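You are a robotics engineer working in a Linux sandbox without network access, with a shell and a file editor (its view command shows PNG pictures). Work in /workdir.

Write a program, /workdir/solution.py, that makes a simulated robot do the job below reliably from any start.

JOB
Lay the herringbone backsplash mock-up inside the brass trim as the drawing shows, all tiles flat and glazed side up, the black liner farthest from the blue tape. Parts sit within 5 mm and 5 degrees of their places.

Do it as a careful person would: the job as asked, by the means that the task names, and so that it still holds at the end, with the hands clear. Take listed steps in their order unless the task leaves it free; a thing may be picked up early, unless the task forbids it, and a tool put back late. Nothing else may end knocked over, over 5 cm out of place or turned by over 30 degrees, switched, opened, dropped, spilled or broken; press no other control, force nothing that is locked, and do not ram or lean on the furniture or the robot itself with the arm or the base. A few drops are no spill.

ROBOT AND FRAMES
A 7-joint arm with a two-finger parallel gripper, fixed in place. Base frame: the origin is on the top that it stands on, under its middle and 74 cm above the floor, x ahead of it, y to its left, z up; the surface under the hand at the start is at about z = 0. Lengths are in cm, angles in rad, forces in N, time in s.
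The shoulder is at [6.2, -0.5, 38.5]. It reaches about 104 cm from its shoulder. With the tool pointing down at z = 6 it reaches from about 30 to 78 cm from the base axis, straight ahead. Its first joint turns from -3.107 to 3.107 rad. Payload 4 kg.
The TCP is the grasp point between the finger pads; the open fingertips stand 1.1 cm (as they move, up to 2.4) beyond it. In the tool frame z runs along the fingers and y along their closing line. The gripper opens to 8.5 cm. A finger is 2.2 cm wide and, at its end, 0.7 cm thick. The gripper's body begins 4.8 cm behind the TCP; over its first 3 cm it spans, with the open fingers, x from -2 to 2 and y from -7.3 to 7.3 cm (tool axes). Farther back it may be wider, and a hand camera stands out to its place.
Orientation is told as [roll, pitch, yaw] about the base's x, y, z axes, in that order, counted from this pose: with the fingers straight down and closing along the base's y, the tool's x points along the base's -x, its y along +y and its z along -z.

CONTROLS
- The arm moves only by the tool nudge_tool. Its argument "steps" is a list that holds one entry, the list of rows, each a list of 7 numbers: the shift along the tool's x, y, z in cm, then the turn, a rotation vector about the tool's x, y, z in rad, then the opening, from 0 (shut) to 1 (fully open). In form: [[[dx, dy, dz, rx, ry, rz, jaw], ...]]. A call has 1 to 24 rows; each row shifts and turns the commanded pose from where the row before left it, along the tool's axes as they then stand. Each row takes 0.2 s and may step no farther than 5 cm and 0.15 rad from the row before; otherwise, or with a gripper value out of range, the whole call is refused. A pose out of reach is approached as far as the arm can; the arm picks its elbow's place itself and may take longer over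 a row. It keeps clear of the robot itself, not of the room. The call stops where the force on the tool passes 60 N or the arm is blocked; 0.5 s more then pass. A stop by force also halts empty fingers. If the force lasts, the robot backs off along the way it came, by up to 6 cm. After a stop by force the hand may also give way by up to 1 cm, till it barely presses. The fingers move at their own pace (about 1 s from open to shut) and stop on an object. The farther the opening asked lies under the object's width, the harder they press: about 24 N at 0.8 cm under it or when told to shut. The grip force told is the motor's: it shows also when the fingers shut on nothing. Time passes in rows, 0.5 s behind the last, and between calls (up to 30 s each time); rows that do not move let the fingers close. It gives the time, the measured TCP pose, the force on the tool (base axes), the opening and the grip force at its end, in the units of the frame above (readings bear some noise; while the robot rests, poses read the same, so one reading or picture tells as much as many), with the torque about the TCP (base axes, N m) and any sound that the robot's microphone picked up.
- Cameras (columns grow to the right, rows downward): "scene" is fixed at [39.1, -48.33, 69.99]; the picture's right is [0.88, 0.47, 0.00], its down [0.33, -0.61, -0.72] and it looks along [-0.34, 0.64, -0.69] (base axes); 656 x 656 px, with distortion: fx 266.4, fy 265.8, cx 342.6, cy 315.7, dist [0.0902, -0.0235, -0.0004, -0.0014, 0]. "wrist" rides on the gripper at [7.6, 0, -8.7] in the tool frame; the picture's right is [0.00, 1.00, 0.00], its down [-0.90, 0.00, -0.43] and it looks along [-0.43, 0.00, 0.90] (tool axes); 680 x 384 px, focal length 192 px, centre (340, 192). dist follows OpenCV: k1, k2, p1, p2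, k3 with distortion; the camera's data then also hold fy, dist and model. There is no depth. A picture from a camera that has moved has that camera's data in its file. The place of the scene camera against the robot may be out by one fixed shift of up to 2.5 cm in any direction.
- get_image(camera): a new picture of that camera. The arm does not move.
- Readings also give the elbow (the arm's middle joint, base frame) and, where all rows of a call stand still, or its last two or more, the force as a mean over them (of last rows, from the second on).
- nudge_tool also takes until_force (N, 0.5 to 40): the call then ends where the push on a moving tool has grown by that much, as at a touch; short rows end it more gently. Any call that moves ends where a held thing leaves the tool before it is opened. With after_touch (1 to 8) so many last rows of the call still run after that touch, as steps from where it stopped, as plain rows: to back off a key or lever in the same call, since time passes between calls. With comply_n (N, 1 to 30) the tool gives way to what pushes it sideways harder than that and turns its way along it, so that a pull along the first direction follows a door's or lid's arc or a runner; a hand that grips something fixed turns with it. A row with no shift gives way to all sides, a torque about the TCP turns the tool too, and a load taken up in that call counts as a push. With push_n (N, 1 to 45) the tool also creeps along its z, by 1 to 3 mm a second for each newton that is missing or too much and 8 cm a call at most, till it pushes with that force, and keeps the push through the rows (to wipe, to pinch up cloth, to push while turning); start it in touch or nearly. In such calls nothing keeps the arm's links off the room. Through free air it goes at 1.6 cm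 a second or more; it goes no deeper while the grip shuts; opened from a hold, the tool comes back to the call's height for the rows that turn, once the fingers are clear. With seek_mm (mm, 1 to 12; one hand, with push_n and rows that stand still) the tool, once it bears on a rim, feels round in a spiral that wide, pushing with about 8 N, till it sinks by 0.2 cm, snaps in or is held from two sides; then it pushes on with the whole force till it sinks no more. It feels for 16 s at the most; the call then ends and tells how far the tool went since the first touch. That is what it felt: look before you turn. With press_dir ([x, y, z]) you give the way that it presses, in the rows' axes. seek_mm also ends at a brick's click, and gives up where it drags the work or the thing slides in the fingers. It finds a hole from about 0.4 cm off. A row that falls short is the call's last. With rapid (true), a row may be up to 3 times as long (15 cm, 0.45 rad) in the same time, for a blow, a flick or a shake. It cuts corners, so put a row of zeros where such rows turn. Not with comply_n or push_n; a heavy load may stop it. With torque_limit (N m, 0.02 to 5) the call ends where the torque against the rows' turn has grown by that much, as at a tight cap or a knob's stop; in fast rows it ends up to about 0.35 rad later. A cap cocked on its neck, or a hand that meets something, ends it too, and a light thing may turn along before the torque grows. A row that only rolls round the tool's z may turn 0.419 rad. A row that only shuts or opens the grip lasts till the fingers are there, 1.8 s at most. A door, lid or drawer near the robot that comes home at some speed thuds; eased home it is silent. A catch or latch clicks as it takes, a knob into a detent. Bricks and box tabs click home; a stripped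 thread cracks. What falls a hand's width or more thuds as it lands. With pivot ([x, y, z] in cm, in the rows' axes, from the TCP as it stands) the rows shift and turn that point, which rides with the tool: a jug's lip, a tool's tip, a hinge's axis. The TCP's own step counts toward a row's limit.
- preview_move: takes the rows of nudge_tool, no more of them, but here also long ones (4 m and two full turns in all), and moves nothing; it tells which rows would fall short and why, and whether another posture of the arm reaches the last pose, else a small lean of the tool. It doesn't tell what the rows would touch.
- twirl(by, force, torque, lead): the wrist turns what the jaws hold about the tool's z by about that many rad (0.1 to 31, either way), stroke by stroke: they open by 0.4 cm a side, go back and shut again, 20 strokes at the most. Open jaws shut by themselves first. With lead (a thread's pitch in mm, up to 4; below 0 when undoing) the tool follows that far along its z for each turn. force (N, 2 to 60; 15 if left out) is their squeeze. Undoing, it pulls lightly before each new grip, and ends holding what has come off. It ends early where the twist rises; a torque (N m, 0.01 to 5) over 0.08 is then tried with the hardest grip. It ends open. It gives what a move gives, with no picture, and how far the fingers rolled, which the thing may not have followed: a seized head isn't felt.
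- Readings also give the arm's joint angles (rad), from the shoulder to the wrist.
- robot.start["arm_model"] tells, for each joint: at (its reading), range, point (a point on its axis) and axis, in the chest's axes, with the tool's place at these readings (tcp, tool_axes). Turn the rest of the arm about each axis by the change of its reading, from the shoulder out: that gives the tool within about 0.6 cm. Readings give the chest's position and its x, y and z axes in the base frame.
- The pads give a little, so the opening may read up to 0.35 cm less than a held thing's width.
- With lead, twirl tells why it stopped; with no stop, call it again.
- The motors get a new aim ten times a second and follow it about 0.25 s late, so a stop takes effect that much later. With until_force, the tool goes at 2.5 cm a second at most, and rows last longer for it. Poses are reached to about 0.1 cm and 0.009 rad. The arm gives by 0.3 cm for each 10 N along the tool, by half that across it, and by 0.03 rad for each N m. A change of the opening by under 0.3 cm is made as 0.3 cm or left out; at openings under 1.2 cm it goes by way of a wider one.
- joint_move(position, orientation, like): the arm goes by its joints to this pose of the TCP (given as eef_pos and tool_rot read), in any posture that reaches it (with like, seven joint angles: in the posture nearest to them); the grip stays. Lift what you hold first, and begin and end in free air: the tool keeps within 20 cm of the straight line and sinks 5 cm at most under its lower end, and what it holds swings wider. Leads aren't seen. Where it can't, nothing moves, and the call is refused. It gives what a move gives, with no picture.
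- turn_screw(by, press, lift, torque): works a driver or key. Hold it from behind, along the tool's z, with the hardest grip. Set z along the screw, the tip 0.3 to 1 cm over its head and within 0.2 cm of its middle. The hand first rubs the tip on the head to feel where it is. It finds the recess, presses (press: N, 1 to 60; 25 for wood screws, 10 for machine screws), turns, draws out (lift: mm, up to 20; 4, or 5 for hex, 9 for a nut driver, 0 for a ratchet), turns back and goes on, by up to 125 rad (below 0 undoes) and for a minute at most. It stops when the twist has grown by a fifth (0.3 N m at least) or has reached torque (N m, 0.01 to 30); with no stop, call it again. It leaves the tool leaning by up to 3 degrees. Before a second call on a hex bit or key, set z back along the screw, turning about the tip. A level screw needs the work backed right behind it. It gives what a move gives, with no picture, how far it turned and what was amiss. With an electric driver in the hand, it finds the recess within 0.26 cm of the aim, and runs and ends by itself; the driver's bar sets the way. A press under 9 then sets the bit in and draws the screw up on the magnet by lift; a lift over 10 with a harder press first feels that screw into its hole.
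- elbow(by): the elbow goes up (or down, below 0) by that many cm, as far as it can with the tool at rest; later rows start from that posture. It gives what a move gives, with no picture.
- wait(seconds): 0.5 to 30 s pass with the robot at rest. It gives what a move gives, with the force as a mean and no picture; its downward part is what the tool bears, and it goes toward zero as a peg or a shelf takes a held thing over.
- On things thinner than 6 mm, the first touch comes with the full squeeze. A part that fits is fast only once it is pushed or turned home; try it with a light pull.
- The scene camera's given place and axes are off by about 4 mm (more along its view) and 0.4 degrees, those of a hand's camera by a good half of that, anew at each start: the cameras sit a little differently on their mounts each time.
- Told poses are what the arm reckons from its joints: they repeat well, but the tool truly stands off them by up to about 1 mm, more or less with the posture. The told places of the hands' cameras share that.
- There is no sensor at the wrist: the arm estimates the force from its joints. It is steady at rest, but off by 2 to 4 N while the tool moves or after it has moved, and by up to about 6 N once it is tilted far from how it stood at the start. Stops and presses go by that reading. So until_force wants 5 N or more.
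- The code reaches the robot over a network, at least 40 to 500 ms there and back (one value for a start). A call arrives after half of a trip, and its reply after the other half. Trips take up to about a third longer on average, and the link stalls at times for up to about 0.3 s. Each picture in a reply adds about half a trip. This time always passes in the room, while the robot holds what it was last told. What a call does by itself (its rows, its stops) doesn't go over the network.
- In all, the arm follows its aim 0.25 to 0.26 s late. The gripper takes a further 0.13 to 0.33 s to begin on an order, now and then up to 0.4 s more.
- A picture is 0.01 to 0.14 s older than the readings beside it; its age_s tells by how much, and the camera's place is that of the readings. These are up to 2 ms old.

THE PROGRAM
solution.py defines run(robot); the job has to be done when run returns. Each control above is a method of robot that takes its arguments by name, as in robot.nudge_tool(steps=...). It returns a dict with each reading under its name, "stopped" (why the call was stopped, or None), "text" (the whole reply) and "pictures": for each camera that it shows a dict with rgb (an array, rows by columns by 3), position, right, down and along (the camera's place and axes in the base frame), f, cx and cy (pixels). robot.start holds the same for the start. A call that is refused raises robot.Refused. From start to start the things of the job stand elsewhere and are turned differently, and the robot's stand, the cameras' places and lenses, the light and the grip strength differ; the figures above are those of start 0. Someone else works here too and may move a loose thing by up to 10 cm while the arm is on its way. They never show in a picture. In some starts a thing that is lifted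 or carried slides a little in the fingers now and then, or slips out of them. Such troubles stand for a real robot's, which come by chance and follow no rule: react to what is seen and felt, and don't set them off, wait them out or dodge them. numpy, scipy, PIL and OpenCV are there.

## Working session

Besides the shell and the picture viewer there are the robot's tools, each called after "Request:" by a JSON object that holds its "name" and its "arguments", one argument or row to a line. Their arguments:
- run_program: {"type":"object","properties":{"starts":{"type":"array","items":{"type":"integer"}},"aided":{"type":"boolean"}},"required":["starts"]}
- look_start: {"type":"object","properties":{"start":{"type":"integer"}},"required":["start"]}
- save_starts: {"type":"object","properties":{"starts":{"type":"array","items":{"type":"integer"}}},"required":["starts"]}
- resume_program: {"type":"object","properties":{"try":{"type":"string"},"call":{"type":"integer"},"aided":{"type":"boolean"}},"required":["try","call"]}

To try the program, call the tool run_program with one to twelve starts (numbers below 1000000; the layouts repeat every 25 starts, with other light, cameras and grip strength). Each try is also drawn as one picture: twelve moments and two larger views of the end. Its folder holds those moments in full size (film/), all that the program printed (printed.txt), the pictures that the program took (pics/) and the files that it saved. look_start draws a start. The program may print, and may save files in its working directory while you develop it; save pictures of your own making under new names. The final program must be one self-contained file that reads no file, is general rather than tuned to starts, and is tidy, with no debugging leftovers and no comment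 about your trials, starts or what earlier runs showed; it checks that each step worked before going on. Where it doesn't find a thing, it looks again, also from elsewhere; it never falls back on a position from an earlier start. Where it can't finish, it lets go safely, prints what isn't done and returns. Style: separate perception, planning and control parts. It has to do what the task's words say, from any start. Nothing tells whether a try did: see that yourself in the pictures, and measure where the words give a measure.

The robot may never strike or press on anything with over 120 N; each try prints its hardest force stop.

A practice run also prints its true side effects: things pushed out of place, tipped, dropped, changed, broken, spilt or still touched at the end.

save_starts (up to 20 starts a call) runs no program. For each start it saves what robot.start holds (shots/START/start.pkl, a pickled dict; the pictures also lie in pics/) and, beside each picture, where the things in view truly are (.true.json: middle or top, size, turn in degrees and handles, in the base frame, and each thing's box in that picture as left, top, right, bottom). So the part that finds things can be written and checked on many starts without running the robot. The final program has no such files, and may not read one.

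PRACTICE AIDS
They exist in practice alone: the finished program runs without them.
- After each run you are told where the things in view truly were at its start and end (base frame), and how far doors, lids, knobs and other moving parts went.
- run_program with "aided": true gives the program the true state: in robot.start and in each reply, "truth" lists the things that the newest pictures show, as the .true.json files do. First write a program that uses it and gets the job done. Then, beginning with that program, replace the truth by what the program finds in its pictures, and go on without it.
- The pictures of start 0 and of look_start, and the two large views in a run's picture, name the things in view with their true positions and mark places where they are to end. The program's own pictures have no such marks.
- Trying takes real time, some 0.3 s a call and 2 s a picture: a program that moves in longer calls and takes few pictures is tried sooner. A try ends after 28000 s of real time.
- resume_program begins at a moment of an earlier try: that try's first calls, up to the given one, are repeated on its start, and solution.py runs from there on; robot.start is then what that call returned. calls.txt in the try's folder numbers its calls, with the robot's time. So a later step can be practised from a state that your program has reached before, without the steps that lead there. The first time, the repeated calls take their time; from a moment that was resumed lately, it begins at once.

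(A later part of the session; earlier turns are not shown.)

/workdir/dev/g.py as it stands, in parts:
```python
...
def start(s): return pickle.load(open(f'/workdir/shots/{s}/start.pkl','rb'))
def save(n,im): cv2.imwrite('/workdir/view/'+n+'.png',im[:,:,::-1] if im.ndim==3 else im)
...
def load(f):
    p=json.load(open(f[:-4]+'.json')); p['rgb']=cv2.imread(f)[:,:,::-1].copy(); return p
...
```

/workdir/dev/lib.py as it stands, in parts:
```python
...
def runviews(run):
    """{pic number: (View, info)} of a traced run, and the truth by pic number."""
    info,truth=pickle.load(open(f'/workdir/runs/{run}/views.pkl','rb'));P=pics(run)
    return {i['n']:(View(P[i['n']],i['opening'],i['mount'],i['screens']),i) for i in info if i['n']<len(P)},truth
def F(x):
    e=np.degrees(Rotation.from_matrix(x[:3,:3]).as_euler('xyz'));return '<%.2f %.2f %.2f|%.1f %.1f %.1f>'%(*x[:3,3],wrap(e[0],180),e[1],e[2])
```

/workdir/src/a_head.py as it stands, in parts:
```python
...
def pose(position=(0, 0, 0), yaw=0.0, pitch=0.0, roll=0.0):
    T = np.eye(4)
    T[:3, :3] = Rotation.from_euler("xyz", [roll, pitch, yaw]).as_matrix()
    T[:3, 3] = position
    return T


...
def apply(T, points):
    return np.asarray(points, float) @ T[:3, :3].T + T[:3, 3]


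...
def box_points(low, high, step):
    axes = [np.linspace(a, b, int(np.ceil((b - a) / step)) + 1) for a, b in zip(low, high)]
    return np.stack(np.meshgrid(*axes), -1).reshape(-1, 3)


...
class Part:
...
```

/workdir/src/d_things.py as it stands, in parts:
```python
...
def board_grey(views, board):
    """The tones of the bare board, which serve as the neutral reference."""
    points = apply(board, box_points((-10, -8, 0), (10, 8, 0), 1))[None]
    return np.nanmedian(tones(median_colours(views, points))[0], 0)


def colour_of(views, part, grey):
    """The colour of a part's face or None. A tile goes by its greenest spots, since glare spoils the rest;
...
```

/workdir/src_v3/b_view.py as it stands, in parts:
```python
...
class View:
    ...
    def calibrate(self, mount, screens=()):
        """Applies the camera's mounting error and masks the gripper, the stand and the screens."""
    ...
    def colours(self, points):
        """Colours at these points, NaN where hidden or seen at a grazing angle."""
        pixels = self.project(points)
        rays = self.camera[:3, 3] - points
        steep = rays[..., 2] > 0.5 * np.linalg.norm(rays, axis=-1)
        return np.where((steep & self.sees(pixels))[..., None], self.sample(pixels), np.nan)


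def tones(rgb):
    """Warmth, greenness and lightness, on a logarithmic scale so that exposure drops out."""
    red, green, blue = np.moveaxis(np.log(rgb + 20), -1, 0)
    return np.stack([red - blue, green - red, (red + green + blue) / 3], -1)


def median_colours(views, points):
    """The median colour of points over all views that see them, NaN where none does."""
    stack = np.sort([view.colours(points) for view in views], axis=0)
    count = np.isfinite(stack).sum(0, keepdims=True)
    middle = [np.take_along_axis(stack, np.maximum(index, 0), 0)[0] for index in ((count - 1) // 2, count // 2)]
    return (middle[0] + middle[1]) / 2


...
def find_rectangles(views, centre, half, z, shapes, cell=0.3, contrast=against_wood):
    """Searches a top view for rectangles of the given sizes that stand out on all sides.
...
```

```bash
cd /workdir && sed -n '648,722p' runs/033_start415/log.txt | cut -c1-150; sed -n '372,381p' runs/033_start415/log.txt | cut -c1-250
```

```text
>lay slot green-long<-7.70 -8.58 1.20|0.0 0.0 0.0>
  #309 nudge t551 2 [35.72, 25.97, 7.08] F [1.0, 0.0, -2.0] o 5.11 j 0.0 -0.0 0.3 -0.7  
  #310 joint t557  [30.36, 8.29, 7.08] F [-1.0, 0.0, -2.0] o 5.11 j 0.0 0.1 -0.1 1.1  
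  #311 nudge t558 2 [30.34, 8.32, 5.6] F [0.0, 0.0, -1.0] o 5.11 j 0.0 0.0 -0.1 1.2  
>check_load
  #312 pic 87
   fit <0.04 -0.00 0.01|0.0 -0.2 -0.0> 1.00
=register <0.20 0.01 0.00|0.0 0.0 -0.0>
=held <0.04 0.01 1.17|0.0 -0.1 -0.0> on board <-8.52 -1.67 3.15|0.1 -0.1 -179.9>
  #313 nudge t560 4 [30.38, 8.04, 4.5] F [-1.0, 0.0, -2.0] o 5.11 j 0.0 0.1 -0.2 1.2  
>check_load
  #314 pic 88
   fit <0.06 -0.00 0.02|0.0 -0.2 -0.0> 0.90
=register <0.22 0.02 0.00|0.0 0.0 -0.0>
=held <0.04 0.01 1.17|0.0 -0.1 -0.0> on board <-8.26 -1.63 2.03|0.1 -0.1 -179.9>
  #315 nudge t562 4 [29.89, 7.59, 4.52] F [-1.0, 0.0, -2.0] o 5.11 j 0.0 0.1 -0.2 1.2  
  #316 nudge t563 4 [29.96, 7.61, 3.81] F [-1.0, 0.0, -1.0] o 5.11 j 0.0 0.1 -0.2 1.2  
>let_go
  #317 nudge t565 1 [29.94, 7.6, 3.77] F [-1.0, 0.0, 0.0] o 5.95 j 0.0 0.1 -0.2 1.2  
  #318 nudge t566 3 [29.93, 7.55, 9.8] F [-1.0, -1.0, -1.0] o 5.95 j -0.0 0.1 -0.0 1.2  
>settle slot green-long<-7.70 -8.58 1.20|0.0 0.0 0.0>
>measure green-long<29.90 7.83 2.49|0.0 0.0 90.0>
  #319 nudge t568 2 [29.91, 7.55, 9.79] F [-1.0, -0.0, -1.0] o 8.50 j -0.0 0.1 -0.0 1.2  
  #320 joint t569  [29.87, 6.84, 11.5] F [1.0, -0.0, -1.0] o 8.50 j -0.0 0.1 0.1 1.2  
  #321 pic 89
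=register <0.11 0.03 0.00|0.0 0.0 0.0>
  #322 nudge t570 2 [29.9, 6.84, 11.49] F [1.0, 0.0, -1.0] o 8.50 j -0.0 0.1 0.1 1.2  
  #323 joint t572  [41.99, 6.87, 11.45] F [0.0, 1.0, -1.0] o 8.50 j -0.0 0.0 0.4 1.4  
  #324 pic 90
=register <0.10 -0.05 0.00|0.0 0.0 0.1>
   fit <0.10 0.03 0.11|-3.5 -0.8 -0.1> 1.00
   fit <-0.00 -0.03 0.00|0.0 0.0 0.1> 0.66
=measured <-7.85 -2.11 1.31|-3.5 -0.8 179.9>
>push_home slot green-long<-7.70 -8.58 1.20|0.0 0.0 0.0>
>shove green-long<29.87 7.94 2.59|-3.5 -0.8 89.9> [-6.47, -0.16, 0.0] to <27.23 7.78 3.81|0.0 5.7 0.0> o6.0
  #325 nudge t574 2 [41.96, 6.87, 11.46] F [0.0, 1.0, -1.0] o 6.05 j -0.0 0.0 0.4 1.4  
  #326 joint t580  [34.34, 7.89, 9.49] F [-1.0, -1.0, -0.0] o 6.05 j -0.0 0.0 0.3 -0.2  
  #327 nudge t581 2 [34.27, 7.95, 6.23] F [-0.0, -0.0, -0.0] o 6.05 j -0.0 0.0 0.2 -0.2  
>reach_down green-long<29.87 7.94 2.59|-3.5 -0.8 89.9> <34.28 7.94 3.81|0.0 5.7 0.0>
  #328 nudge t582 1 [34.29, 7.98, 3.79] F [-1.0, 0.0, -0.0] o 6.05 j -0.0 0.0 0.1 -0.2  
  #329 nudge t585 16 [32.16, 7.92, 3.93] F [2.0, 0.0, -0.0] o 6.05 j -0.0 -0.0 0.0 -0.2 STOP stopped in row 9: the force on the tool changed by as muc
  #330 nudge t586 4 [33.12, 7.9, 9.8] F [1.0, 0.0, -0.0] o 6.05 j -0.0 -0.0 0.3 -0.2  
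>measure green-long<28.33 7.90 2.59|-3.5 -0.8 89.9>
  #331 nudge t588 2 [33.14, 7.89, 9.76] F [1.0, 0.0, -0.0] o 8.50 j -0.0 -0.0 0.3 -0.2  
  #332 joint t589  [27.3, 14.93, 11.48] F [-2.0, 0.0, -0.0] o 8.50 j 0.0 -0.1 0.1 -0.5  
  #333 pic 91
=register <0.09 0.00 0.00|0.0 0.0 -0.1>
  #334 nudge t591 2 [27.34, 14.94, 11.48] F [-1.0, 0.0, -1.0] o 8.50 j 0.0 -0.1 0.1 -0.5  
  #335 joint t596  [28.36, 11.89, 11.48] F [1.0, 1.0, -1.0] o 8.50 j 0.0 0.0 0.1 -2.1  
  #336 pic 92
=register <-0.01 0.02 0.00|0.0 0.0 -0.0>
   fit <0.00 0.13 -0.09|0.6 1.0 2.0> 1.00
   fit <-0.00 -0.03 0.00|0.0 0.0 -0.1> 1.00
=measured <-7.82 -3.74 1.20|0.0 0.0 -178.3>
>shove green-long<28.24 7.90 2.49|0.0 0.0 91.7> [-4.84, -0.12, 0.0] to <27.23 7.78 3.48|0.0 5.7 0.0> o6.0
  #337 nudge t598 2 [28.35, 11.89, 11.47] F [1.0, 1.0, -1.0] o 6.05 j 0.0 0.0 0.1 -2.1  
  #338 joint t604  [32.76, 7.86, 9.5] F [-1.0, -1.0, -0.0] o 6.05 j -0.0 -0.0 0.2 -0.2  
  #339 nudge t605 2 [32.7, 7.87, 5.94] F [-0.0, -1.0, -1.0] o 6.05 j -0.0 -0.0 0.1 -0.2  
>reach_down green-long<28.24 7.90 2.49|0.0 0.0 91.7> <32.72 7.90 3.48|0.0 5.7 0.0>
  #340 nudge t606 1 [32.68, 7.88, 3.46] F [0.0, -1.0, -2.0] o 6.05 j -0.0 -0.0 0.1 -0.2  
  #341 nudge t608 12 [32.18, 7.96, 3.48] F [2.0, 0.0, -1.0] o 6.05 j -0.0 -0.0 0.0 -0.2 STOP stopped in row 6: the force on the tool changed by as muc
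  #342 nudge t610 4 [33.14, 7.88, 9.47] F [0.0, -2.0, -2.0] o 6.05 j -0.0 -0.0 0.2 -0.2  
>measure green-long<28.35 7.90 2.49|0.0 0.0 91.7>
  #343 nudge t612 2 [33.12, 7.87, 9.42] F [-0.0, -2.0, -1.0] o 8.50 j -0.0 -0.0 0.3 -0.2  
  #344 joint t614  [27.16, 14.88, 11.48] F [0.0, -0.0, -1.0] o 8.50 j 0.0 -0.1 0.1 -0.5  
  #345 pic 93
=register <0.08 0.02 0.00|0.0 0.0 -0.1>
  #346 nudge t615 2 [27.16, 14.87, 11.46] F [0.0, -0.0, -1.0] o 8.50 j 0.0 -0.1 0.1 -0.4  
  #347 joint t620  [28.22, 11.85, 11.5] F [-2.0, 0.0, -0.0] o 8.50 j -0.0 -0.0 0.1 -2.0  
  #348 pic 94
=register <0.05 0.03 0.00|0.0 0.0 -0.0>
   fit <-0.05 0.19 0.01|-2.7 0.1 0.6> 1.00
   fit <-0.00 -0.03 0.00|0.0 0.0 -0.1> 0.96
=measured <-7.77 -3.79 1.20|0.0 0.0 -177.8>
>shove green-long<28.19 7.85 2.49|0.0 0.0 92.2> [-4.79, -0.07, 0.0] to <27.23 7.78 3.48|0.0 5.7 0.0> o6.0
   fit <-0.09 0.25 -0.06|-0.5 0.1 0.1> 0.84
   fit <0.01 -0.01 0.00|0.0 0.0 0.0> 0.74
=measured <4.94 -6.08 1.20|0.0 0.0 90.3>
>shove white-long<25.90 -4.86 2.49|0.0 0.0 0.3> [0.07, -0.23, 0.0] to <25.97 -1.90 3.68|0.0 -25.8 90.0> o6.0
  #185 nudge t300 2 [25.09, -17.09, 11.45] F [0.0, -0.0, -1.0] o 6.09 j -0.0 0.0 0.1 0.7  
  #187 nudge t306 6 [26.45, -13.74, 11.08] F [0.0, -0.0, -1.0] o 6.09 j -1.5 1.6 1.3 -0.7  
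!shove Setback('the arm did not get through')
!push_home Setback('the arm did not get through')
!settle Setback('the arm did not get through')
>inspect
```

```bash
cd /workdir && sed -n '184,189p' runs/033_start415/calls.txt | cut -c1-400; grep -n '=measured\|=inspected\|^>shove' runs/033_start415/log.txt | sed -n '8,24p' | cut -c1-150; grep -c . runs/033_start415/calls.txt; grep -il refus runs/03*/calls.txt; cat src/z_debug.py | head -50
```

```text
184 298.0 s get_image
185 299.7 s nudge_tool
186 306.3 s nudge_tool
187 307.6 s nudge_tool
188 316.7 s joint_move
189 316.8 s get_image
355:>shove white-long<30.47 -4.72 2.49|0.0 0.0 0.2> [-4.49, -0.37, 0.0] to <32.23 -5.09 3.88|0.0 0.0 0.0> o1.9
374:=measured <4.94 -6.08 1.20|0.0 0.0 90.3>
375:>shove white-long<25.90 -4.86 2.49|0.0 0.0 0.3> [0.07, -0.23, 0.0] to <25.97 -1.90 3.68|0.0 -25.8 90.0> o6.0
405:=inspected -0.05,-0.09 0.01,-0.04 -0.25,-0.06
461:=measured <-0.60 -1.11 1.20|0.0 0.0 -179.9>
463:>shove white-square<30.87 0.69 2.49|0.0 0.0 90.1> [-7.47, -0.6, 0.0] to <27.40 0.09 4.02|0.0 8.6 0.0> o1.9
482:=measured <-0.28 -8.71 1.20|0.0 0.0 179.9>
483:>shove white-square<23.27 0.36 2.49|0.0 0.0 89.9> [0.09, -0.31, 0.0] to <23.95 3.86 4.10|0.0 14.3 0.0> o0.0
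502:=measured <-0.22 -8.69 1.20|0.0 0.0 -179.8>
624:=inspected -0.06,-0.08 0.00,-0.04 -0.18,-0.05 -0.19,-0.11
680:=measured <-7.85 -2.11 1.31|-3.5 -0.8 179.9>
682:>shove green-long<29.87 7.94 2.59|-3.5 -0.8 89.9> [-6.47, -0.16, 0.0] to <27.23 7.78 3.81|0.0 5.7 0.0> o6.0
701:=measured <-7.82 -3.74 1.20|0.0 0.0 -178.3>
702:>shove green-long<28.24 7.90 2.49|0.0 0.0 91.7> [-4.84, -0.12, 0.0] to <27.23 7.78 3.48|0.0 5.7 0.0> o6.0
721:=measured <-7.77 -3.79 1.20|0.0 0.0 -177.8>
722:>shove green-long<28.19 7.85 2.49|0.0 0.0 92.2> [-4.79, -0.07, 0.0] to <27.23 7.78 3.48|0.0 5.7 0.0> o6.0
741:=measured <-7.78 -3.82 1.20|0.0 0.0 -177.3>
993


# ---- development tracing (not part of the final build)
import time as _time, traceback as _tb, pickle as _pk
_LOG = []
_N = [0, 0]
def _f(x, d=0):
    if isinstance(x, np.ndarray) and x.shape == (4, 4):
        e = np.degrees(Rotation.from_matrix(x[:3, :3]).as_euler('xyz'))
        return '<%.2f %.2f %.2f|%.1f %.1f %.1f>' % (*x[:3, 3], wrap(e[0], 180), e[1], e[2])
    if isinstance(x, np.ndarray): return str(np.round(x, 2).tolist()) if x.size < 13 else 'arr'
    if isinstance(x, Part): return '%s-%s%s' % (x.colour, x.kind, _f(x.pose))
    if isinstance(x, Slot): return 'slot ' + _f(x.place)
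    if isinstance(x, Grip): return 'grip%s o%.1f %s' % (_f(x.tool), x.opening, x.final)
    if isinstance(x, (float, np.floating)): return '%.2f' % x
    if isinstance(x, (list, tuple)): return '(' + ', '.join(_f(y) for y in x[:14]) + ')'
    if isinstance(x, (View, Tiler, World, Arm, Scout)): return ''
    if isinstance(x, Shove): return '%s to %s o%.1f' % (_f(x.way), _f(x.path[-1]), x.opening)
    return str(x)[:80]
def note(*a):
    _LOG.append(' '.join(x if isinstance(x, str) else _f(x) for x in a))
def _trace(owner, name, after=None, args=True):
    fn = owner[name] if isinstance(owner, dict) else getattr(owner, name, None)
    if fn is None: return
    def w(*a, **k):
        if not isinstance(owner, dict): note('>' + name, *(a[1:] if args else ()))
        try: r = fn(*a, **k)
        except Exception as e:
            note('!' + name, repr(e)); raise
        if after: after(r, *a)
        return r
    if isinstance(owner, dict): owner[name] = w
    else: setattr(owner, name, w)
class _Robot:
    def __init__(s, r): s.r, s.start, s.Refused, s.truth = r, r.start, r.Refused, None
    def __getattr__(s, n):
        def w(**k):
            _N[0] += 1
            L = getattr(s.r, n)(**k)
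            if n == 'get_image':
                _N[1] += 1; note('  #%d pic %d' % tuple(_N))
                if 'truth' in L: _TRUTH[_N[1]] = L['truth']
            elif 'eef_pos' in L:
                j = L['joint angles']
                note('  #%d %s t%.0f' % (_N[0], n[:5], L['t']), len(k['steps'][0]) if 'steps' in k else '', str(L['eef_pos']), 'F', np.array(L['force']).round(), 'o', L['opening'], 'j %.1f %.1f %.1f %.1f' % (j[2], j[4], j[5], j[6]), ('STOP ' + L['stopped'][:150]) if L['stopped'] else '', 'SOUND ' + str(L['sound']) if L.get('sound') else '')
            return L
        return w
_TRUTH, _VIEWS, _BOARD = {}, [], []
_run = run
def run(robot):
```

```bash
cd /workdir && head -75 runs/033_start424/log.txt | grep -v '   fit\| pic ' | cut -c1-190; grep -n 'missing' runs/033_start424/log.txt
```

```text
>survey
>look_from_above
  #1 nudge t1 2 [2.6, 45.89, 33.62] F [0.0, 0.0, 0.0] o 8.51 j -0.1 0.1 1.2 1.4 STOP stopped in row 1: the arm was blocked (arm near the robot's body); the commanded pose is now the measured
  #2 joint t2  [2.64, 45.85, 33.62] F [0.0, -0.0, 0.0] o 8.51 j -0.1 0.1 1.2 1.4 STOP the arm was blocked (arm near the robot's body); the commanded pose is now the measured one 
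  #3 joint t3  [2.82, 45.88, 33.6] F [-1.0, -0.0, -0.0] o 8.51 j -0.1 0.1 1.2 1.4 STOP the arm was blocked (arm near the robot's body); the commanded pose is now the measured one 
  #4 joint t8  [51.0, -0.03, 38.0] F [-1.0, -1.0, -1.0] o 8.51 j 0.1 -0.0 0.8 0.0  
  #6 joint t10  [38.97, 0.02, 37.98] F [0.0, -0.0, -0.0] o 8.51 j 0.1 -0.0 1.2 0.0  
  #8 joint t13  [22.39, -28.69, 38.0] F [0.0, 0.0, -0.0] o 8.51 j 0.1 -0.0 1.2 0.0  
  #10 joint t16  [28.35, -39.04, 38.0] F [-1.0, 0.0, 0.0] o 8.51 j 0.0 -0.0 0.8 0.0  
=calibrate <31.93 10.02 1.28|0.0 0.0 -90.1> [0.18, -0.19, 0.04, 0.27, -0.49, 0.19] 1.00
>read_drawing
  #12 joint t22  [33.94, 10.04, 39.28] F [0.0, -0.0, -0.0] o 8.51 j -0.3 0.6 0.6 -1.1  
>look_at_board
  #14 nudge t24 2 [33.94, 10.03, 39.26] F [0.0, -0.0, -0.0] o 8.51 j -0.3 0.6 0.6 -1.1  
  #15 joint t31  [33.02, 10.05, 28.17] F [-0.0, -0.0, 1.0] o 8.51 j -0.2 -0.5 0.6 1.3  
  #16 joint t34  [32.09, 10.15, 16.99] F [-0.0, -1.0, 0.0] o 8.51 j -0.0 0.0 0.4 1.5  
  #18 nudge t35 2 [32.08, 10.13, 17.0] F [-0.0, -1.0, 0.0] o 8.51 j -0.0 0.0 0.4 1.5  
  #19 joint t44  [32.13, 10.09, 16.96] F [-0.0, -1.0, -0.0] o 8.51 j 0.0 -0.0 0.4 -1.4  
=calibrate <31.90 9.92 1.28|0.0 0.0 -90.1> [0.04, -0.06, -0.1, 0.31, -0.03, 0.6] 1.00
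>take_stock
>look_from_above
  #21 nudge t53 2 [32.14, 10.09, 16.96] F [-0.0, -1.0, -0.0] o 8.51 j 0.0 -0.0 0.4 -1.4  
  #22 joint t56  [22.35, 27.52, 27.47] F [0.0, -1.0, -1.0] o 8.51 j -0.0 0.1 0.8 -0.8  
  #23 joint t59  [1.35, 35.68, 38.07] F [-0.0, -0.0, -0.0] o 8.51 j -0.1 0.0 1.1 -0.0  
  #25 nudge t60 2 [1.39, 35.68, 38.03] F [-0.0, -0.0, 0.0] o 8.51 j -0.1 0.0 1.1 -0.0  
  #26 joint t63  [10.43, 37.01, 39.18] F [-1.0, 0.0, -0.0] o 8.51 j 0.4 -0.5 1.3 0.3 STOP the arm was blocked (arm near the robot's body); the commanded pose is now the measured one 
  #27 nudge t67 8 [9.21, 46.91, 37.99] F [-1.0, -1.0, -1.0] o 8.51 j -0.5 0.2 1.3 -0.2  
  #28 joint t69  [21.49, 55.86, 37.98] F [-2.0, -0.0, -0.0] o 8.51 j -0.0 0.0 1.5 -0.0  
  #30 nudge t70 2 [21.49, 55.84, 38.01] F [-2.0, -0.0, -0.0] o 8.51 j -0.0 0.0 1.5 -0.0  
  #31 joint t73  [55.44, 30.31, 37.98] F [-0.0, -0.0, 0.0] o 8.51 j 0.0 -0.0 1.3 0.0  
  #33 nudge t74 2 [55.43, 30.32, 38.0] F [-0.0, -0.0, 0.0] o 8.51 j 0.0 -0.0 1.3 0.0  
  #34 joint t76  [63.99, 1.4, 37.97] F [-2.0, -0.0, -0.0] o 8.51 j -0.0 -0.0 1.3 0.0  
  #35 joint t78  [56.86, -27.84, 37.96] F [-0.0, -1.0, -1.0] o 8.51 j 0.0 -0.0 1.3 0.0  
  #37 nudge t80 2 [56.88, -27.8, 37.95] F [-0.0, -0.0, -1.0] o 8.51 j 0.0 -0.0 1.3 0.0  
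  #38 joint t82  [26.23, -52.28, 37.97] F [0.0, -0.0, -1.0] o 8.51 j 0.0 -0.0 1.5 0.0  
  #40 nudge t84 2 [26.28, -52.26, 37.98] F [0.0, -0.0, -1.0] o 8.51 j 0.0 -0.0 1.5 0.0  
  #41 joint t85  [9.15, -45.88, 37.96] F [-0.0, -2.0, -1.0] o 8.51 j 0.0 -0.0 1.2 0.0  
  #42 joint t87  [-2.19, -35.01, 38.0] F [-1.0, -1.0, 1.0] o 8.51 j 0.1 -0.0 1.1 0.0  
=part green-long<38.57 30.65 1.20|0.0 0.0 17.8>
=part green-long<49.57 57.04 1.20|0.0 0.0 63.7>
=part green-long<33.40 40.98 1.20|0.0 0.0 160.5>
=part green-square<18.35 50.57 1.20|0.0 0.0 127.8>
=part green-square<7.48 54.63 1.20|0.0 0.0 149.9>
=part green-long<18.72 39.63 1.20|0.0 0.0 28.1>
=part white-long<44.30 -14.52 1.20|0.0 0.0 168.9>
=part white-square<15.39 -42.57 1.20|0.0 0.0 123.4>
=part white-long<28.46 -16.45 1.20|0.0 0.0 13.8>
=part white-long<16.55 -28.25 1.20|0.0 0.0 135.3>
=part white-square<30.85 -28.01 1.20|0.0 0.0 137.8>
=part white-long<15.39 -10.40 1.20|0.0 0.0 2.3>
>feel_board
>feel [31.9, 9.92, 1.28] 0.37
  #44 nudge t97 2 [-2.15, -35.05, 37.98] F [-1.0, -1.0, 1.0] o 0.00 j 0.1 -0.0 1.1 0.0  
  #45 joint t100  [21.7, -29.23, 28.51] F [-1.0, -1.0, -0.0] o 0.00 j 0.0 -0.0 0.8 0.0  
  #46 joint t102  [34.58, -10.6, 19.03] F [0.0, -2.0, -0.0] o 0.00 j -0.0 0.0 0.4 0.0  
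  #47 joint t105  [31.89, 9.9, 9.48] F [-1.0, -1.0, 1.0] o 0.00 j 0.0 0.1 0.1 -0.1  
  #48 nudge t106 2 [31.87, 9.93, 5.16] F [-0.0, -0.0, 1.0] o 0.00 j 0.0 0.1 -0.1 -0.1  
  #49 nudge t108 6 [31.84, 9.91, 4.15] F [-0.0, 0.0, 1.0] o 0.00 j 0.0 0.1 -0.1 -0.1  
  #50 nudge t110 14 [31.92, 9.97, 3.68] F [-1.0, 0.0, 2.0] o 0.00 j 0.0 0.1 -0.1 -0.1 STOP stopped in row 10: the force on the tool changed by as much as was asked; the commanded pose now li
=board z 1.29
>fetch slot green-square<10.33 -8.58 1.20|0.0 0.0 0.0>
1015:!fetch Setback('a part is missing')
1119:!fetch Setback('a part is missing')
```

View /workdir/runs/033_start424/film.png

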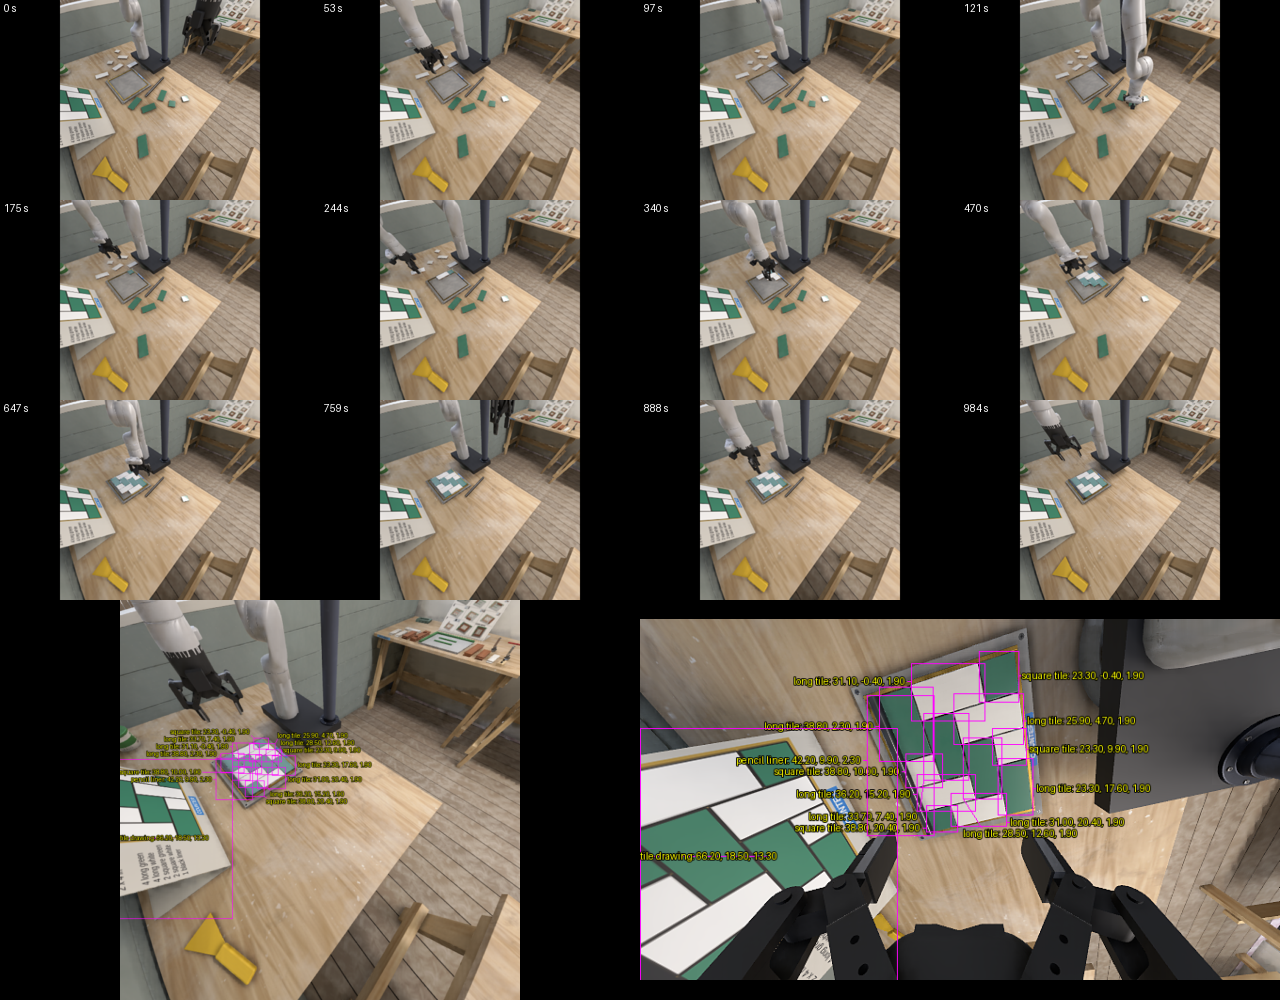

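```bash
cd /workdir && sed -n '1003,1016p;1100,1135p' runs/033_start424/log.txt | grep -v '   fit\| pic ' | cut -c1-170; ls shots | head -40 | tr '\n' ' '; python3 - <<'E'
import pickle,glob,numpy as np
for s in sorted(glob.glob('/workdir/shots/*/start.pkl'),key=lambda f:int(f.split('/')[-2])):
    d=pickle.load(open(s,'rb'));p=d['eef_pos'];print(s.split('/')[-2],p,d['tool_rot'],d['elbow'],round(np.arctan2(p[1],p[0]-6),2))
E
```

```text
=part green-square<23.10 -0.18 2.49|0.0 0.0 90.1>
=part white-long<30.98 -0.58 2.49|0.0 0.0 -0.2>
=part white-long<25.77 4.96 2.49|0.0 0.0 -0.6>
=part white-square<23.24 9.93 2.49|0.0 0.0 90.2>
=part green-long<23.29 17.63 2.49|0.0 0.0 90.5>
=part green-long<28.47 12.50 2.63|-3.7 -0.2 89.7>
=part green-long<33.72 7.28 2.49|0.0 0.0 89.7>
=part green-long<38.92 2.28 2.35|-2.2 0.8 91.2>
=part white-square<38.71 10.07 2.49|0.0 0.0 0.1>
=part white-long<36.31 15.23 2.49|0.0 0.0 0.7>
=part white-long<31.09 20.39 2.49|0.0 0.0 0.2>
=part green-square<38.70 20.28 2.49|0.0 0.0 -0.2>
!fetch Setback('a part is missing')
>inspect
  #578 joint t853  [21.48, 55.83, 37.98] F [-0.0, -2.0, -2.0] o 8.51 j 0.0 -0.0 1.5 0.0  
  #580 nudge t854 2 [21.51, 55.82, 38.0] F [-0.0, -2.0, -2.0] o 8.51 j 0.0 -0.0 1.5 0.0  
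  #581 joint t856  [9.3, 46.76, 38.03] F [-1.0, -0.0, -1.0] o 8.51 j -0.0 0.0 1.2 -0.0  
  #582 joint t859  [1.34, 35.61, 38.02] F [-0.0, -0.0, -1.0] o 8.51 j -0.1 0.0 1.1 -0.0  
=part green-square<23.17 -0.49 2.49|0.0 0.0 89.9>
=part white-long<30.99 -0.51 2.49|0.0 0.0 -0.0>
=part white-long<25.79 4.67 2.49|0.0 0.0 -0.1>
=part white-square<23.20 9.85 2.49|0.0 0.0 89.6>
=part green-long<23.17 17.63 2.49|0.0 0.0 90.2>
=part green-long<28.43 12.53 2.49|0.0 0.0 89.2>
=part green-long<33.57 7.29 2.49|0.0 0.0 90.1>
=part green-long<38.91 2.17 2.49|0.0 0.0 90.6>
=part white-square<38.76 9.95 2.49|0.0 0.0 0.4>
=part white-long<36.34 15.11 2.49|0.0 0.0 0.2>
=part white-long<30.96 20.36 2.49|0.0 0.0 -0.2>
=part green-square<38.73 20.28 2.49|0.0 0.0 -0.1>
=part black-liner<16.71 28.35 2.00|0.0 0.0 12.4>
!fetch Setback('a part is missing')
>inspect
>look_at_board (2.20, 0.75, -0.75, -2.20)
  #584 nudge t867 2 [1.35, 35.61, 38.01] F [-0.0, -0.0, -1.0] o 8.51 j -0.1 0.0 1.1 -0.0  
  #585 joint t872  [22.31, 27.45, 27.52] F [-1.0, -1.0, -2.0] o 8.51 j -0.0 -0.1 0.8 1.2  
  #586 joint t876  [32.07, 10.04, 17.0] F [-1.0, -1.0, -0.0] o 8.51 j -0.0 0.0 0.4 2.2  
  #588 nudge t877 2 [32.08, 10.05, 17.01] F [-1.0, -1.0, -0.0] o 8.51 j -0.0 0.0 0.4 2.2  
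  #589 joint t882  [32.17, 10.05, 16.98] F [-2.0, -1.0, -1.0] o 8.51 j -0.0 0.0 0.4 0.7  
  #591 nudge t883 2 [32.16, 10.05, 16.98] F [-2.0, -1.0, -1.0] o 8.51 j -0.0 0.0 0.4 0.7  
  #592 joint t888  [32.13, 10.05, 17.02] F [-0.0, -2.0, -2.0] o 8.51 j 0.0 -0.0 0.4 -0.7  
  #594 nudge t889 2 [32.13, 10.05, 17.0] F [-0.0, -2.0, -2.0] o 8.51 j 0.0 -0.0 0.4 -0.7  
  #595 joint t894  [32.13, 10.01, 16.99] F [-2.0, -1.0, -2.0] o 8.51 j 0.0 -0.0 0.4 -2.2  
=register <0.03 0.01 0.00|0.0 0.0 0.0>
0 1 10 11 12 13 14 15 16 17 18 19 2 20 21 22 23 24 25 26 27 3 4 5 50 51 52 6 7 8 9 0 [54.2, 26.48, 26.02] [0.0, 0.0, 0.0] [32.4, 8.1, 70.21] 0.5
1 [-3.54, 50.37, 32.32] [0.0, 0.0, 0.0] [3.38, 21.8, 74.41] 1.76
2 [46.01, -32.27, 28.06] [-0.002, 0.0, 0.0] [25.81, -12.8, 73.3] -0.68
3 [46.09, 27.54, 34.94] [0.002, 0.0, 0.0] [24.71, 6.61, 75.59] 0.6
4 [53.0, 9.27, 31.88] [0.0, 0.0, 0.0] [29.49, -9.4, 72.11] 0.19
5 [41.48, 12.57, 26.26] [0.0, -0.002, 0.0] [23.19, -4.11, 76.7] 0.34
6 [37.12, 26.23, 26.23] [0.0, 0.0, 0.0] [20.61, 8.3, 77.1] 0.7
7 [47.73, 25.95, 34.9] [0.0, 0.0, 0.0] [26.09, 5.1, 75.09] 0.56
8 [36.79, 39.93, 29.08] [-0.002, 0.0, 0.002] [22.29, 15.81, 73.9] 0.91
9 [16.7, 42.86, 30.37] [0.0, 0.0, 0.0] [12.2, 15.91, 76.91] 1.33
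10 [52.61, 13.6, 33.89] [0.001, 0.002, 0.0] [29.29, -5.9, 72.99] 0.28
11 [53.33, -10.52, 27.43] [0.0, 0.0, 0.0] [30.21, 5.52, 72.49] -0.22
12 [46.37, -28.32, 34.27] [0.002, -0.002, -0.002] [24.19, -8.49, 75.49] -0.61
13 [49.92, -21.52, 29.5] [0.0, -0.002, 0.0] [27.89, -3.8, 74.19] -0.46
14 [18.04, 51.27, 25.37] [0.0, 0.0, 0.001] [13.62, 24.29, 71.99] 1.34
15 [53.01, -11.94, 28.61] [0.0, 0.0, 0.0] [29.91, 4.68, 72.78] -0.25
16 [54.22, 0.08, 33.66] [0.0, -0.002, 0.0] [28.71, -17.8, 69.12] 0.0
17 [34.29, -32.34, 30.47] [-0.002, 0.0, 0.002] [16.59, -11.79, 77.49] -0.85
18 [48.1, 25.29, 34.93] [0.0, 0.0, 0.0] [26.19, 4.7, 75.11] 0.54
19 [47.98, 24.36, 34.94] [0.0, 0.0, 0.0] [26.21, 3.69, 75.22] 0.53
20 [45.38, -18.9, 34.92] [0.002, 0.0, 0.0] [22.49, -0.5, 77.18] -0.45
21 [53.31, -10.4, 24.57] [0.0, 0.0, 0.002] [31.83, 6.4, 71.09] -0.22
22 [50.29, 5.54, 32.85] [0.0, -0.002, 0.0] [26.89, -13.79, 72.31] 0.12
23 [54.13, -5.02, 25.23] [0.003, -0.003, 0.0] [30.59, 9.51, 71.3] -0.1
24 [26.71, 43.07, 30.9] [0.0, 0.0, 0.0] [16.1, 16.91, 75.72] 1.12
25 [51.78, 16.55, 33.97] [0.004, 0.002, 0.0] [29.3, -3.89, 73.31] 0.35
26 [33.93, 30.66, 25.71] [0.0, 0.0, 0.0] [19.61, 11.1, 76.69] 0.83
27 [51.28, 18.02, 34.76] [0.0, 0.0, 0.0] [29.13, -2.89, 73.5] 0.38
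50 [26.83, 48.02, 28.67] [0.002, 0.0, 0.002] [17.51, 21.11, 73.0] 1.16
51 [1.27, 45.97, 34.42] [0.0, 0.0, 0.002] [6.19, 17.09, 76.9] 1.67
52 [50.74, -15.63, 33.51] [0.0, 0.0, 0.0] [27.81, 3.5, 74.32] -0.34
```

```bash
cd /workdir/dev && grep -n 'pic \|take_stock\|look_from_above' ../runs/033_start424/log.txt | awk -F: '$1>940 && $1<1115' | awk '{printf "%s ", $NF}'; cat > t32.py <<'E'
from lib import *
V,_=runviews('033_start424')
W=pickle.load(open('/workdir/runs/033_start424/world.pkl','rb')) if 0 else None
ks=sorted(V)
hi=[k for k in ks if V[k][0].tool[2,3]>35]
print(hi)
i=V[hi[-1]][1]
for k in ks: V[k][0].calibrate(i['mount'],i['screens'])
groups=[hi[:11],hi[11:23],hi[23:]]
ims=[]
for g in groups:
    views=[V[k][0] for k in g]
    r=find_rectangles(views,(17,28),25,1.2,{"liner":(26.2,2.0)})
    print(g,[(round(s,2),F(T)) for s,_,T in r[:3]])
    o=np.arange(-20,20,0.1);x,y=np.meshgrid(17+o,28-o[100:300])
    ims.append(np.nan_to_num(median_colours(views,np.stack([x,y,0*x+1.2],-1))))
    grey=board_grey([V[k][0] for k in ks[:8]],pose((31.9,9.92,1.28),-1.572))
    p=Part('liner','black',pose((16.8,28.5,2),np.radians(13)))
    pts=apply(p.pose, box_points(*np.array(p.box) * (0.85, 0.7, 0), 0.5) - (0, 0, 0.3))[None]
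    print([round(float(np.nanmedian((tones(v.colours(pts))[0]-grey)@(2,0,1))),2) for v in views], colour_of(views,p,grey))
save('a',np.hstack(ims).clip(0,255).astype(np.uint8))
E
python3 t32.py 2>&1 | grep -v Warn
```

```text
128 129 957:>look_from_above 130 131 132 133 134 135 979:>take_stock 980:>look_from_above 136 137 138 139 140 141 142 143 144 145 1061:>look_from_above 146 147 148 149 150 151 1083:>take_stock 1084:>look_from_above 152 153 154 155 156 157   print([round(float(np.nanmedian((tones(v.colours(pts))[0]-grey)@(2,0,1))),2) for v in views], colour_of(views,p,grey))
[1, 2, 3, 4, 5, 8, 9, 10, 11, 12, 13, 130, 131, 132, 133, 134, 135, 136, 137, 138, 139, 140, 141, 146, 147, 148, 149, 150, 151, 152, 153, 154, 155, 156, 157]
[1, 2, 3, 4, 5, 8, 9, 10, 11, 12, 13] [(0.87, '<16.70 28.30 1.20|0.0 0.0 12.0>'), (0.65, '<31.40 24.70 1.20|0.0 0.0 0.0>')]
[nan, 0.08, -0.21, nan, nan, -0.79, -0.27, -0.17, nan, nan, nan] None
[130, 131, 132, 133, 134, 135, 136, 137, 138, 139, 140, 141] [(0.9, '<16.70 28.30 1.20|0.0 0.0 12.0>'), (0.49, '<31.40 24.40 1.20|0.0 0.0 0.0>')]
[-0.66, -0.44, nan, 0.08, -0.23, nan, nan, nan, nan, -0.14, -0.27, -0.74] None
[146, 147, 148, 149, 150, 151, 152, 153, 154, 155, 156, 157] [(0.9, '<16.70 28.30 1.20|0.0 0.0 12.0>'), (0.62, '<31.40 25.00 1.20|0.0 0.0 0.0>')]
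[-0.62, -0.5, nan, 0.14, -0.26, nan, nan, nan, nan, -0.26, -0.24, -0.61] None
```

```bash
cd /workdir/dev && cat > t33.py <<'E'
from lib import *
import re,os,warnings;warnings.simplefilter('ignore')
def P(s):
    v=[float(x) for x in re.findall(r'-?\d+\.\d+',s)];return pose(v[:3],np.radians(v[5]))
for d in sorted(glob.glob('/workdir/runs/0[23][0-9]_start*')):
    r=os.path.basename(d)
    if r[:3] not in('020','021','033'): continue
    log=open(d+'/log.txt').read().split('\n')
    try:
        board=P([l for l in log if l.startswith('=calibrate')][1].split('>')[0]); liner=P([l for l in log if l.startswith('=part black')][0])
    except Exception: continue
    V,_=runviews(r);ks=sorted(V)
    i=V[ks[20]][1]
    for k in ks[:12]: V[k][0].calibrate(i['mount'],i['screens'])
    sv=[V[k][0] for k in ks[:9]]
    grey=board_grey(sv,board)
    def vals(T,views):
        p=Part('liner','black',T);pts=apply(p.pose, box_points(*np.array(p.box) * (0.85, 0.7, 0), 0.5) - (0, 0, 0.3))[None]
        out=[]
        for v in views:
            f=tones(v.colours(pts))[0]-grey;f=f[np.isfinite(f[:,0])]
            if len(f)>12: out.append(np.median(f@(2,0,1)))
        return np.array(out)
    a=vals(liner,sv)
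    near=[V[k][0] for k in ks[12:60]]
    m=[vals(board@T,near) for T in (pose((0,12.7,.3)),pose((14.4,0,.3),1.57),pose((-14.4,0,.3),1.57),pose((0,10.3,2)))]
    print(r,'liner min %.2f med %.2f max %.2f n%d'%(a.min(),np.median(a),a.max(),len(a)),'| margin p5',[round(float(np.percentile(x,5)),2) if len(x) else None for x in m])
E
python3 t33.py
```

```text
Traceback (most recent call last):
  File "/workdir/dev/t33.py", line 8, in <module>
    log=open(d+'/log.txt').read().split('\n')
        ~~~~^^^^^^^^^^^^^^
FileNotFoundError: [Errno 2] No such file or directory: '/workdir/runs/020_start100/log.txt'
```

```bash
cd /workdir/dev && sed -i "s/if r\[:3\] not in('020','021','033'): continue/if r[:3] not in('019','020','021','022','033') or not os.path.exists(d+'\/log.txt'): continue/; s/0\[23\]\[0-9\]/0[123][0-9]/" t33.py && python3 t33.py
```

```text
021_start302 liner min -0.91 med -0.77 max -0.33 n7 | margin p5 [-0.16, -0.55, -0.12, -0.2]
021_start308 liner min -0.66 med -0.52 max -0.35 n7 | margin p5 [-0.11, -0.32, -0.15, -0.16]
021_start309 liner min -0.78 med -0.71 max -0.53 n8 | margin p5 [-0.13, -0.4, 0.03, -0.12]
021_start315 liner min -0.76 med -0.67 max -0.57 n7 | margin p5 [-0.1, -0.35, -0.07, -0.2]
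021_start316 liner min -0.79 med -0.66 max -0.49 n5 | margin p5 [-0.18, -0.34, -0.13, -0.24]
021_start318 liner min -0.76 med -0.55 max -0.29 n6 | margin p5 [-0.13, -0.4, -0.11, -0.18]
021_start319 liner min -0.70 med -0.51 max -0.39 n5 | margin p5 [-0.25, -0.36, -0.16, -0.2]
021_start320 liner min -0.97 med -0.69 max -0.42 n7 | margin p5 [-0.22, -0.36, -0.11, -0.31]
021_start321 liner min -0.71 med -0.54 max -0.36 n6 | margin p5 [-0.2, -0.35, -0.15, -0.28]
021_start323 liner min -0.84 med -0.66 max -0.32 n5 | margin p5 [-0.44, -0.4, -0.06, -0.23]
022_start304 liner min -0.84 med -0.66 max -0.52 n8 | margin p5 [-0.11, -0.46, 0.01, -0.14]
022_start307 liner min -0.54 med -0.38 max -0.05 n6 | margin p5 [-0.17, -0.35, -0.16, -0.24]
022_start312 liner min -0.87 med -0.72 max -0.33 n8 | margin p5 [-0.19, -0.44, -0.17, -0.2]
022_start315 liner min -0.81 med -0.71 max -0.53 n7 | margin p5 [-0.08, -0.36, -0.51, -0.15]
022_start322 liner min -0.87 med -0.43 max -0.17 n7 | margin p5 [-0.09, -0.28, -0.01, -0.2]
022_start324 liner min -0.51 med -0.40 max -0.12 n5 | margin p5 [-0.15, -0.33, -0.26, -0.2]
033_start400 liner min -0.87 med -0.76 max -0.38 n7 | margin p5 [-0.11, -0.48, -0.11, -0.11]
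033_start403 liner min -0.75 med -0.59 max -0.46 n6 | margin p5 [-0.17, -0.42, -0.09, -0.15]
033_start407 liner min -0.70 med -0.64 max -0.16 n5 | margin p5 [-0.14, -0.39, -0.15, -0.17]
033_start410 liner min -0.77 med -0.60 max -0.07 n8 | margin p5 [-0.25, -0.31, -0.17, -0.27]
033_start414 liner min -0.77 med -0.66 max -0.51 n7 | margin p5 [-0.17, -0.41, -0.01, -0.2]
033_start415 liner min -0.75 med -0.69 max -0.56 n8 | margin p5 [-0.23, -0.41, -0.04, -0.65]
033_start417 liner min -0.57 med -0.47 max -0.34 n8 | margin p5 [-0.15, -0.3, -0.05, -0.31]
033_start424 liner min -0.76 med -0.23 max -0.10 n5 | margin p5 [-0.19, -0.55, -0.3, -0.22]
```

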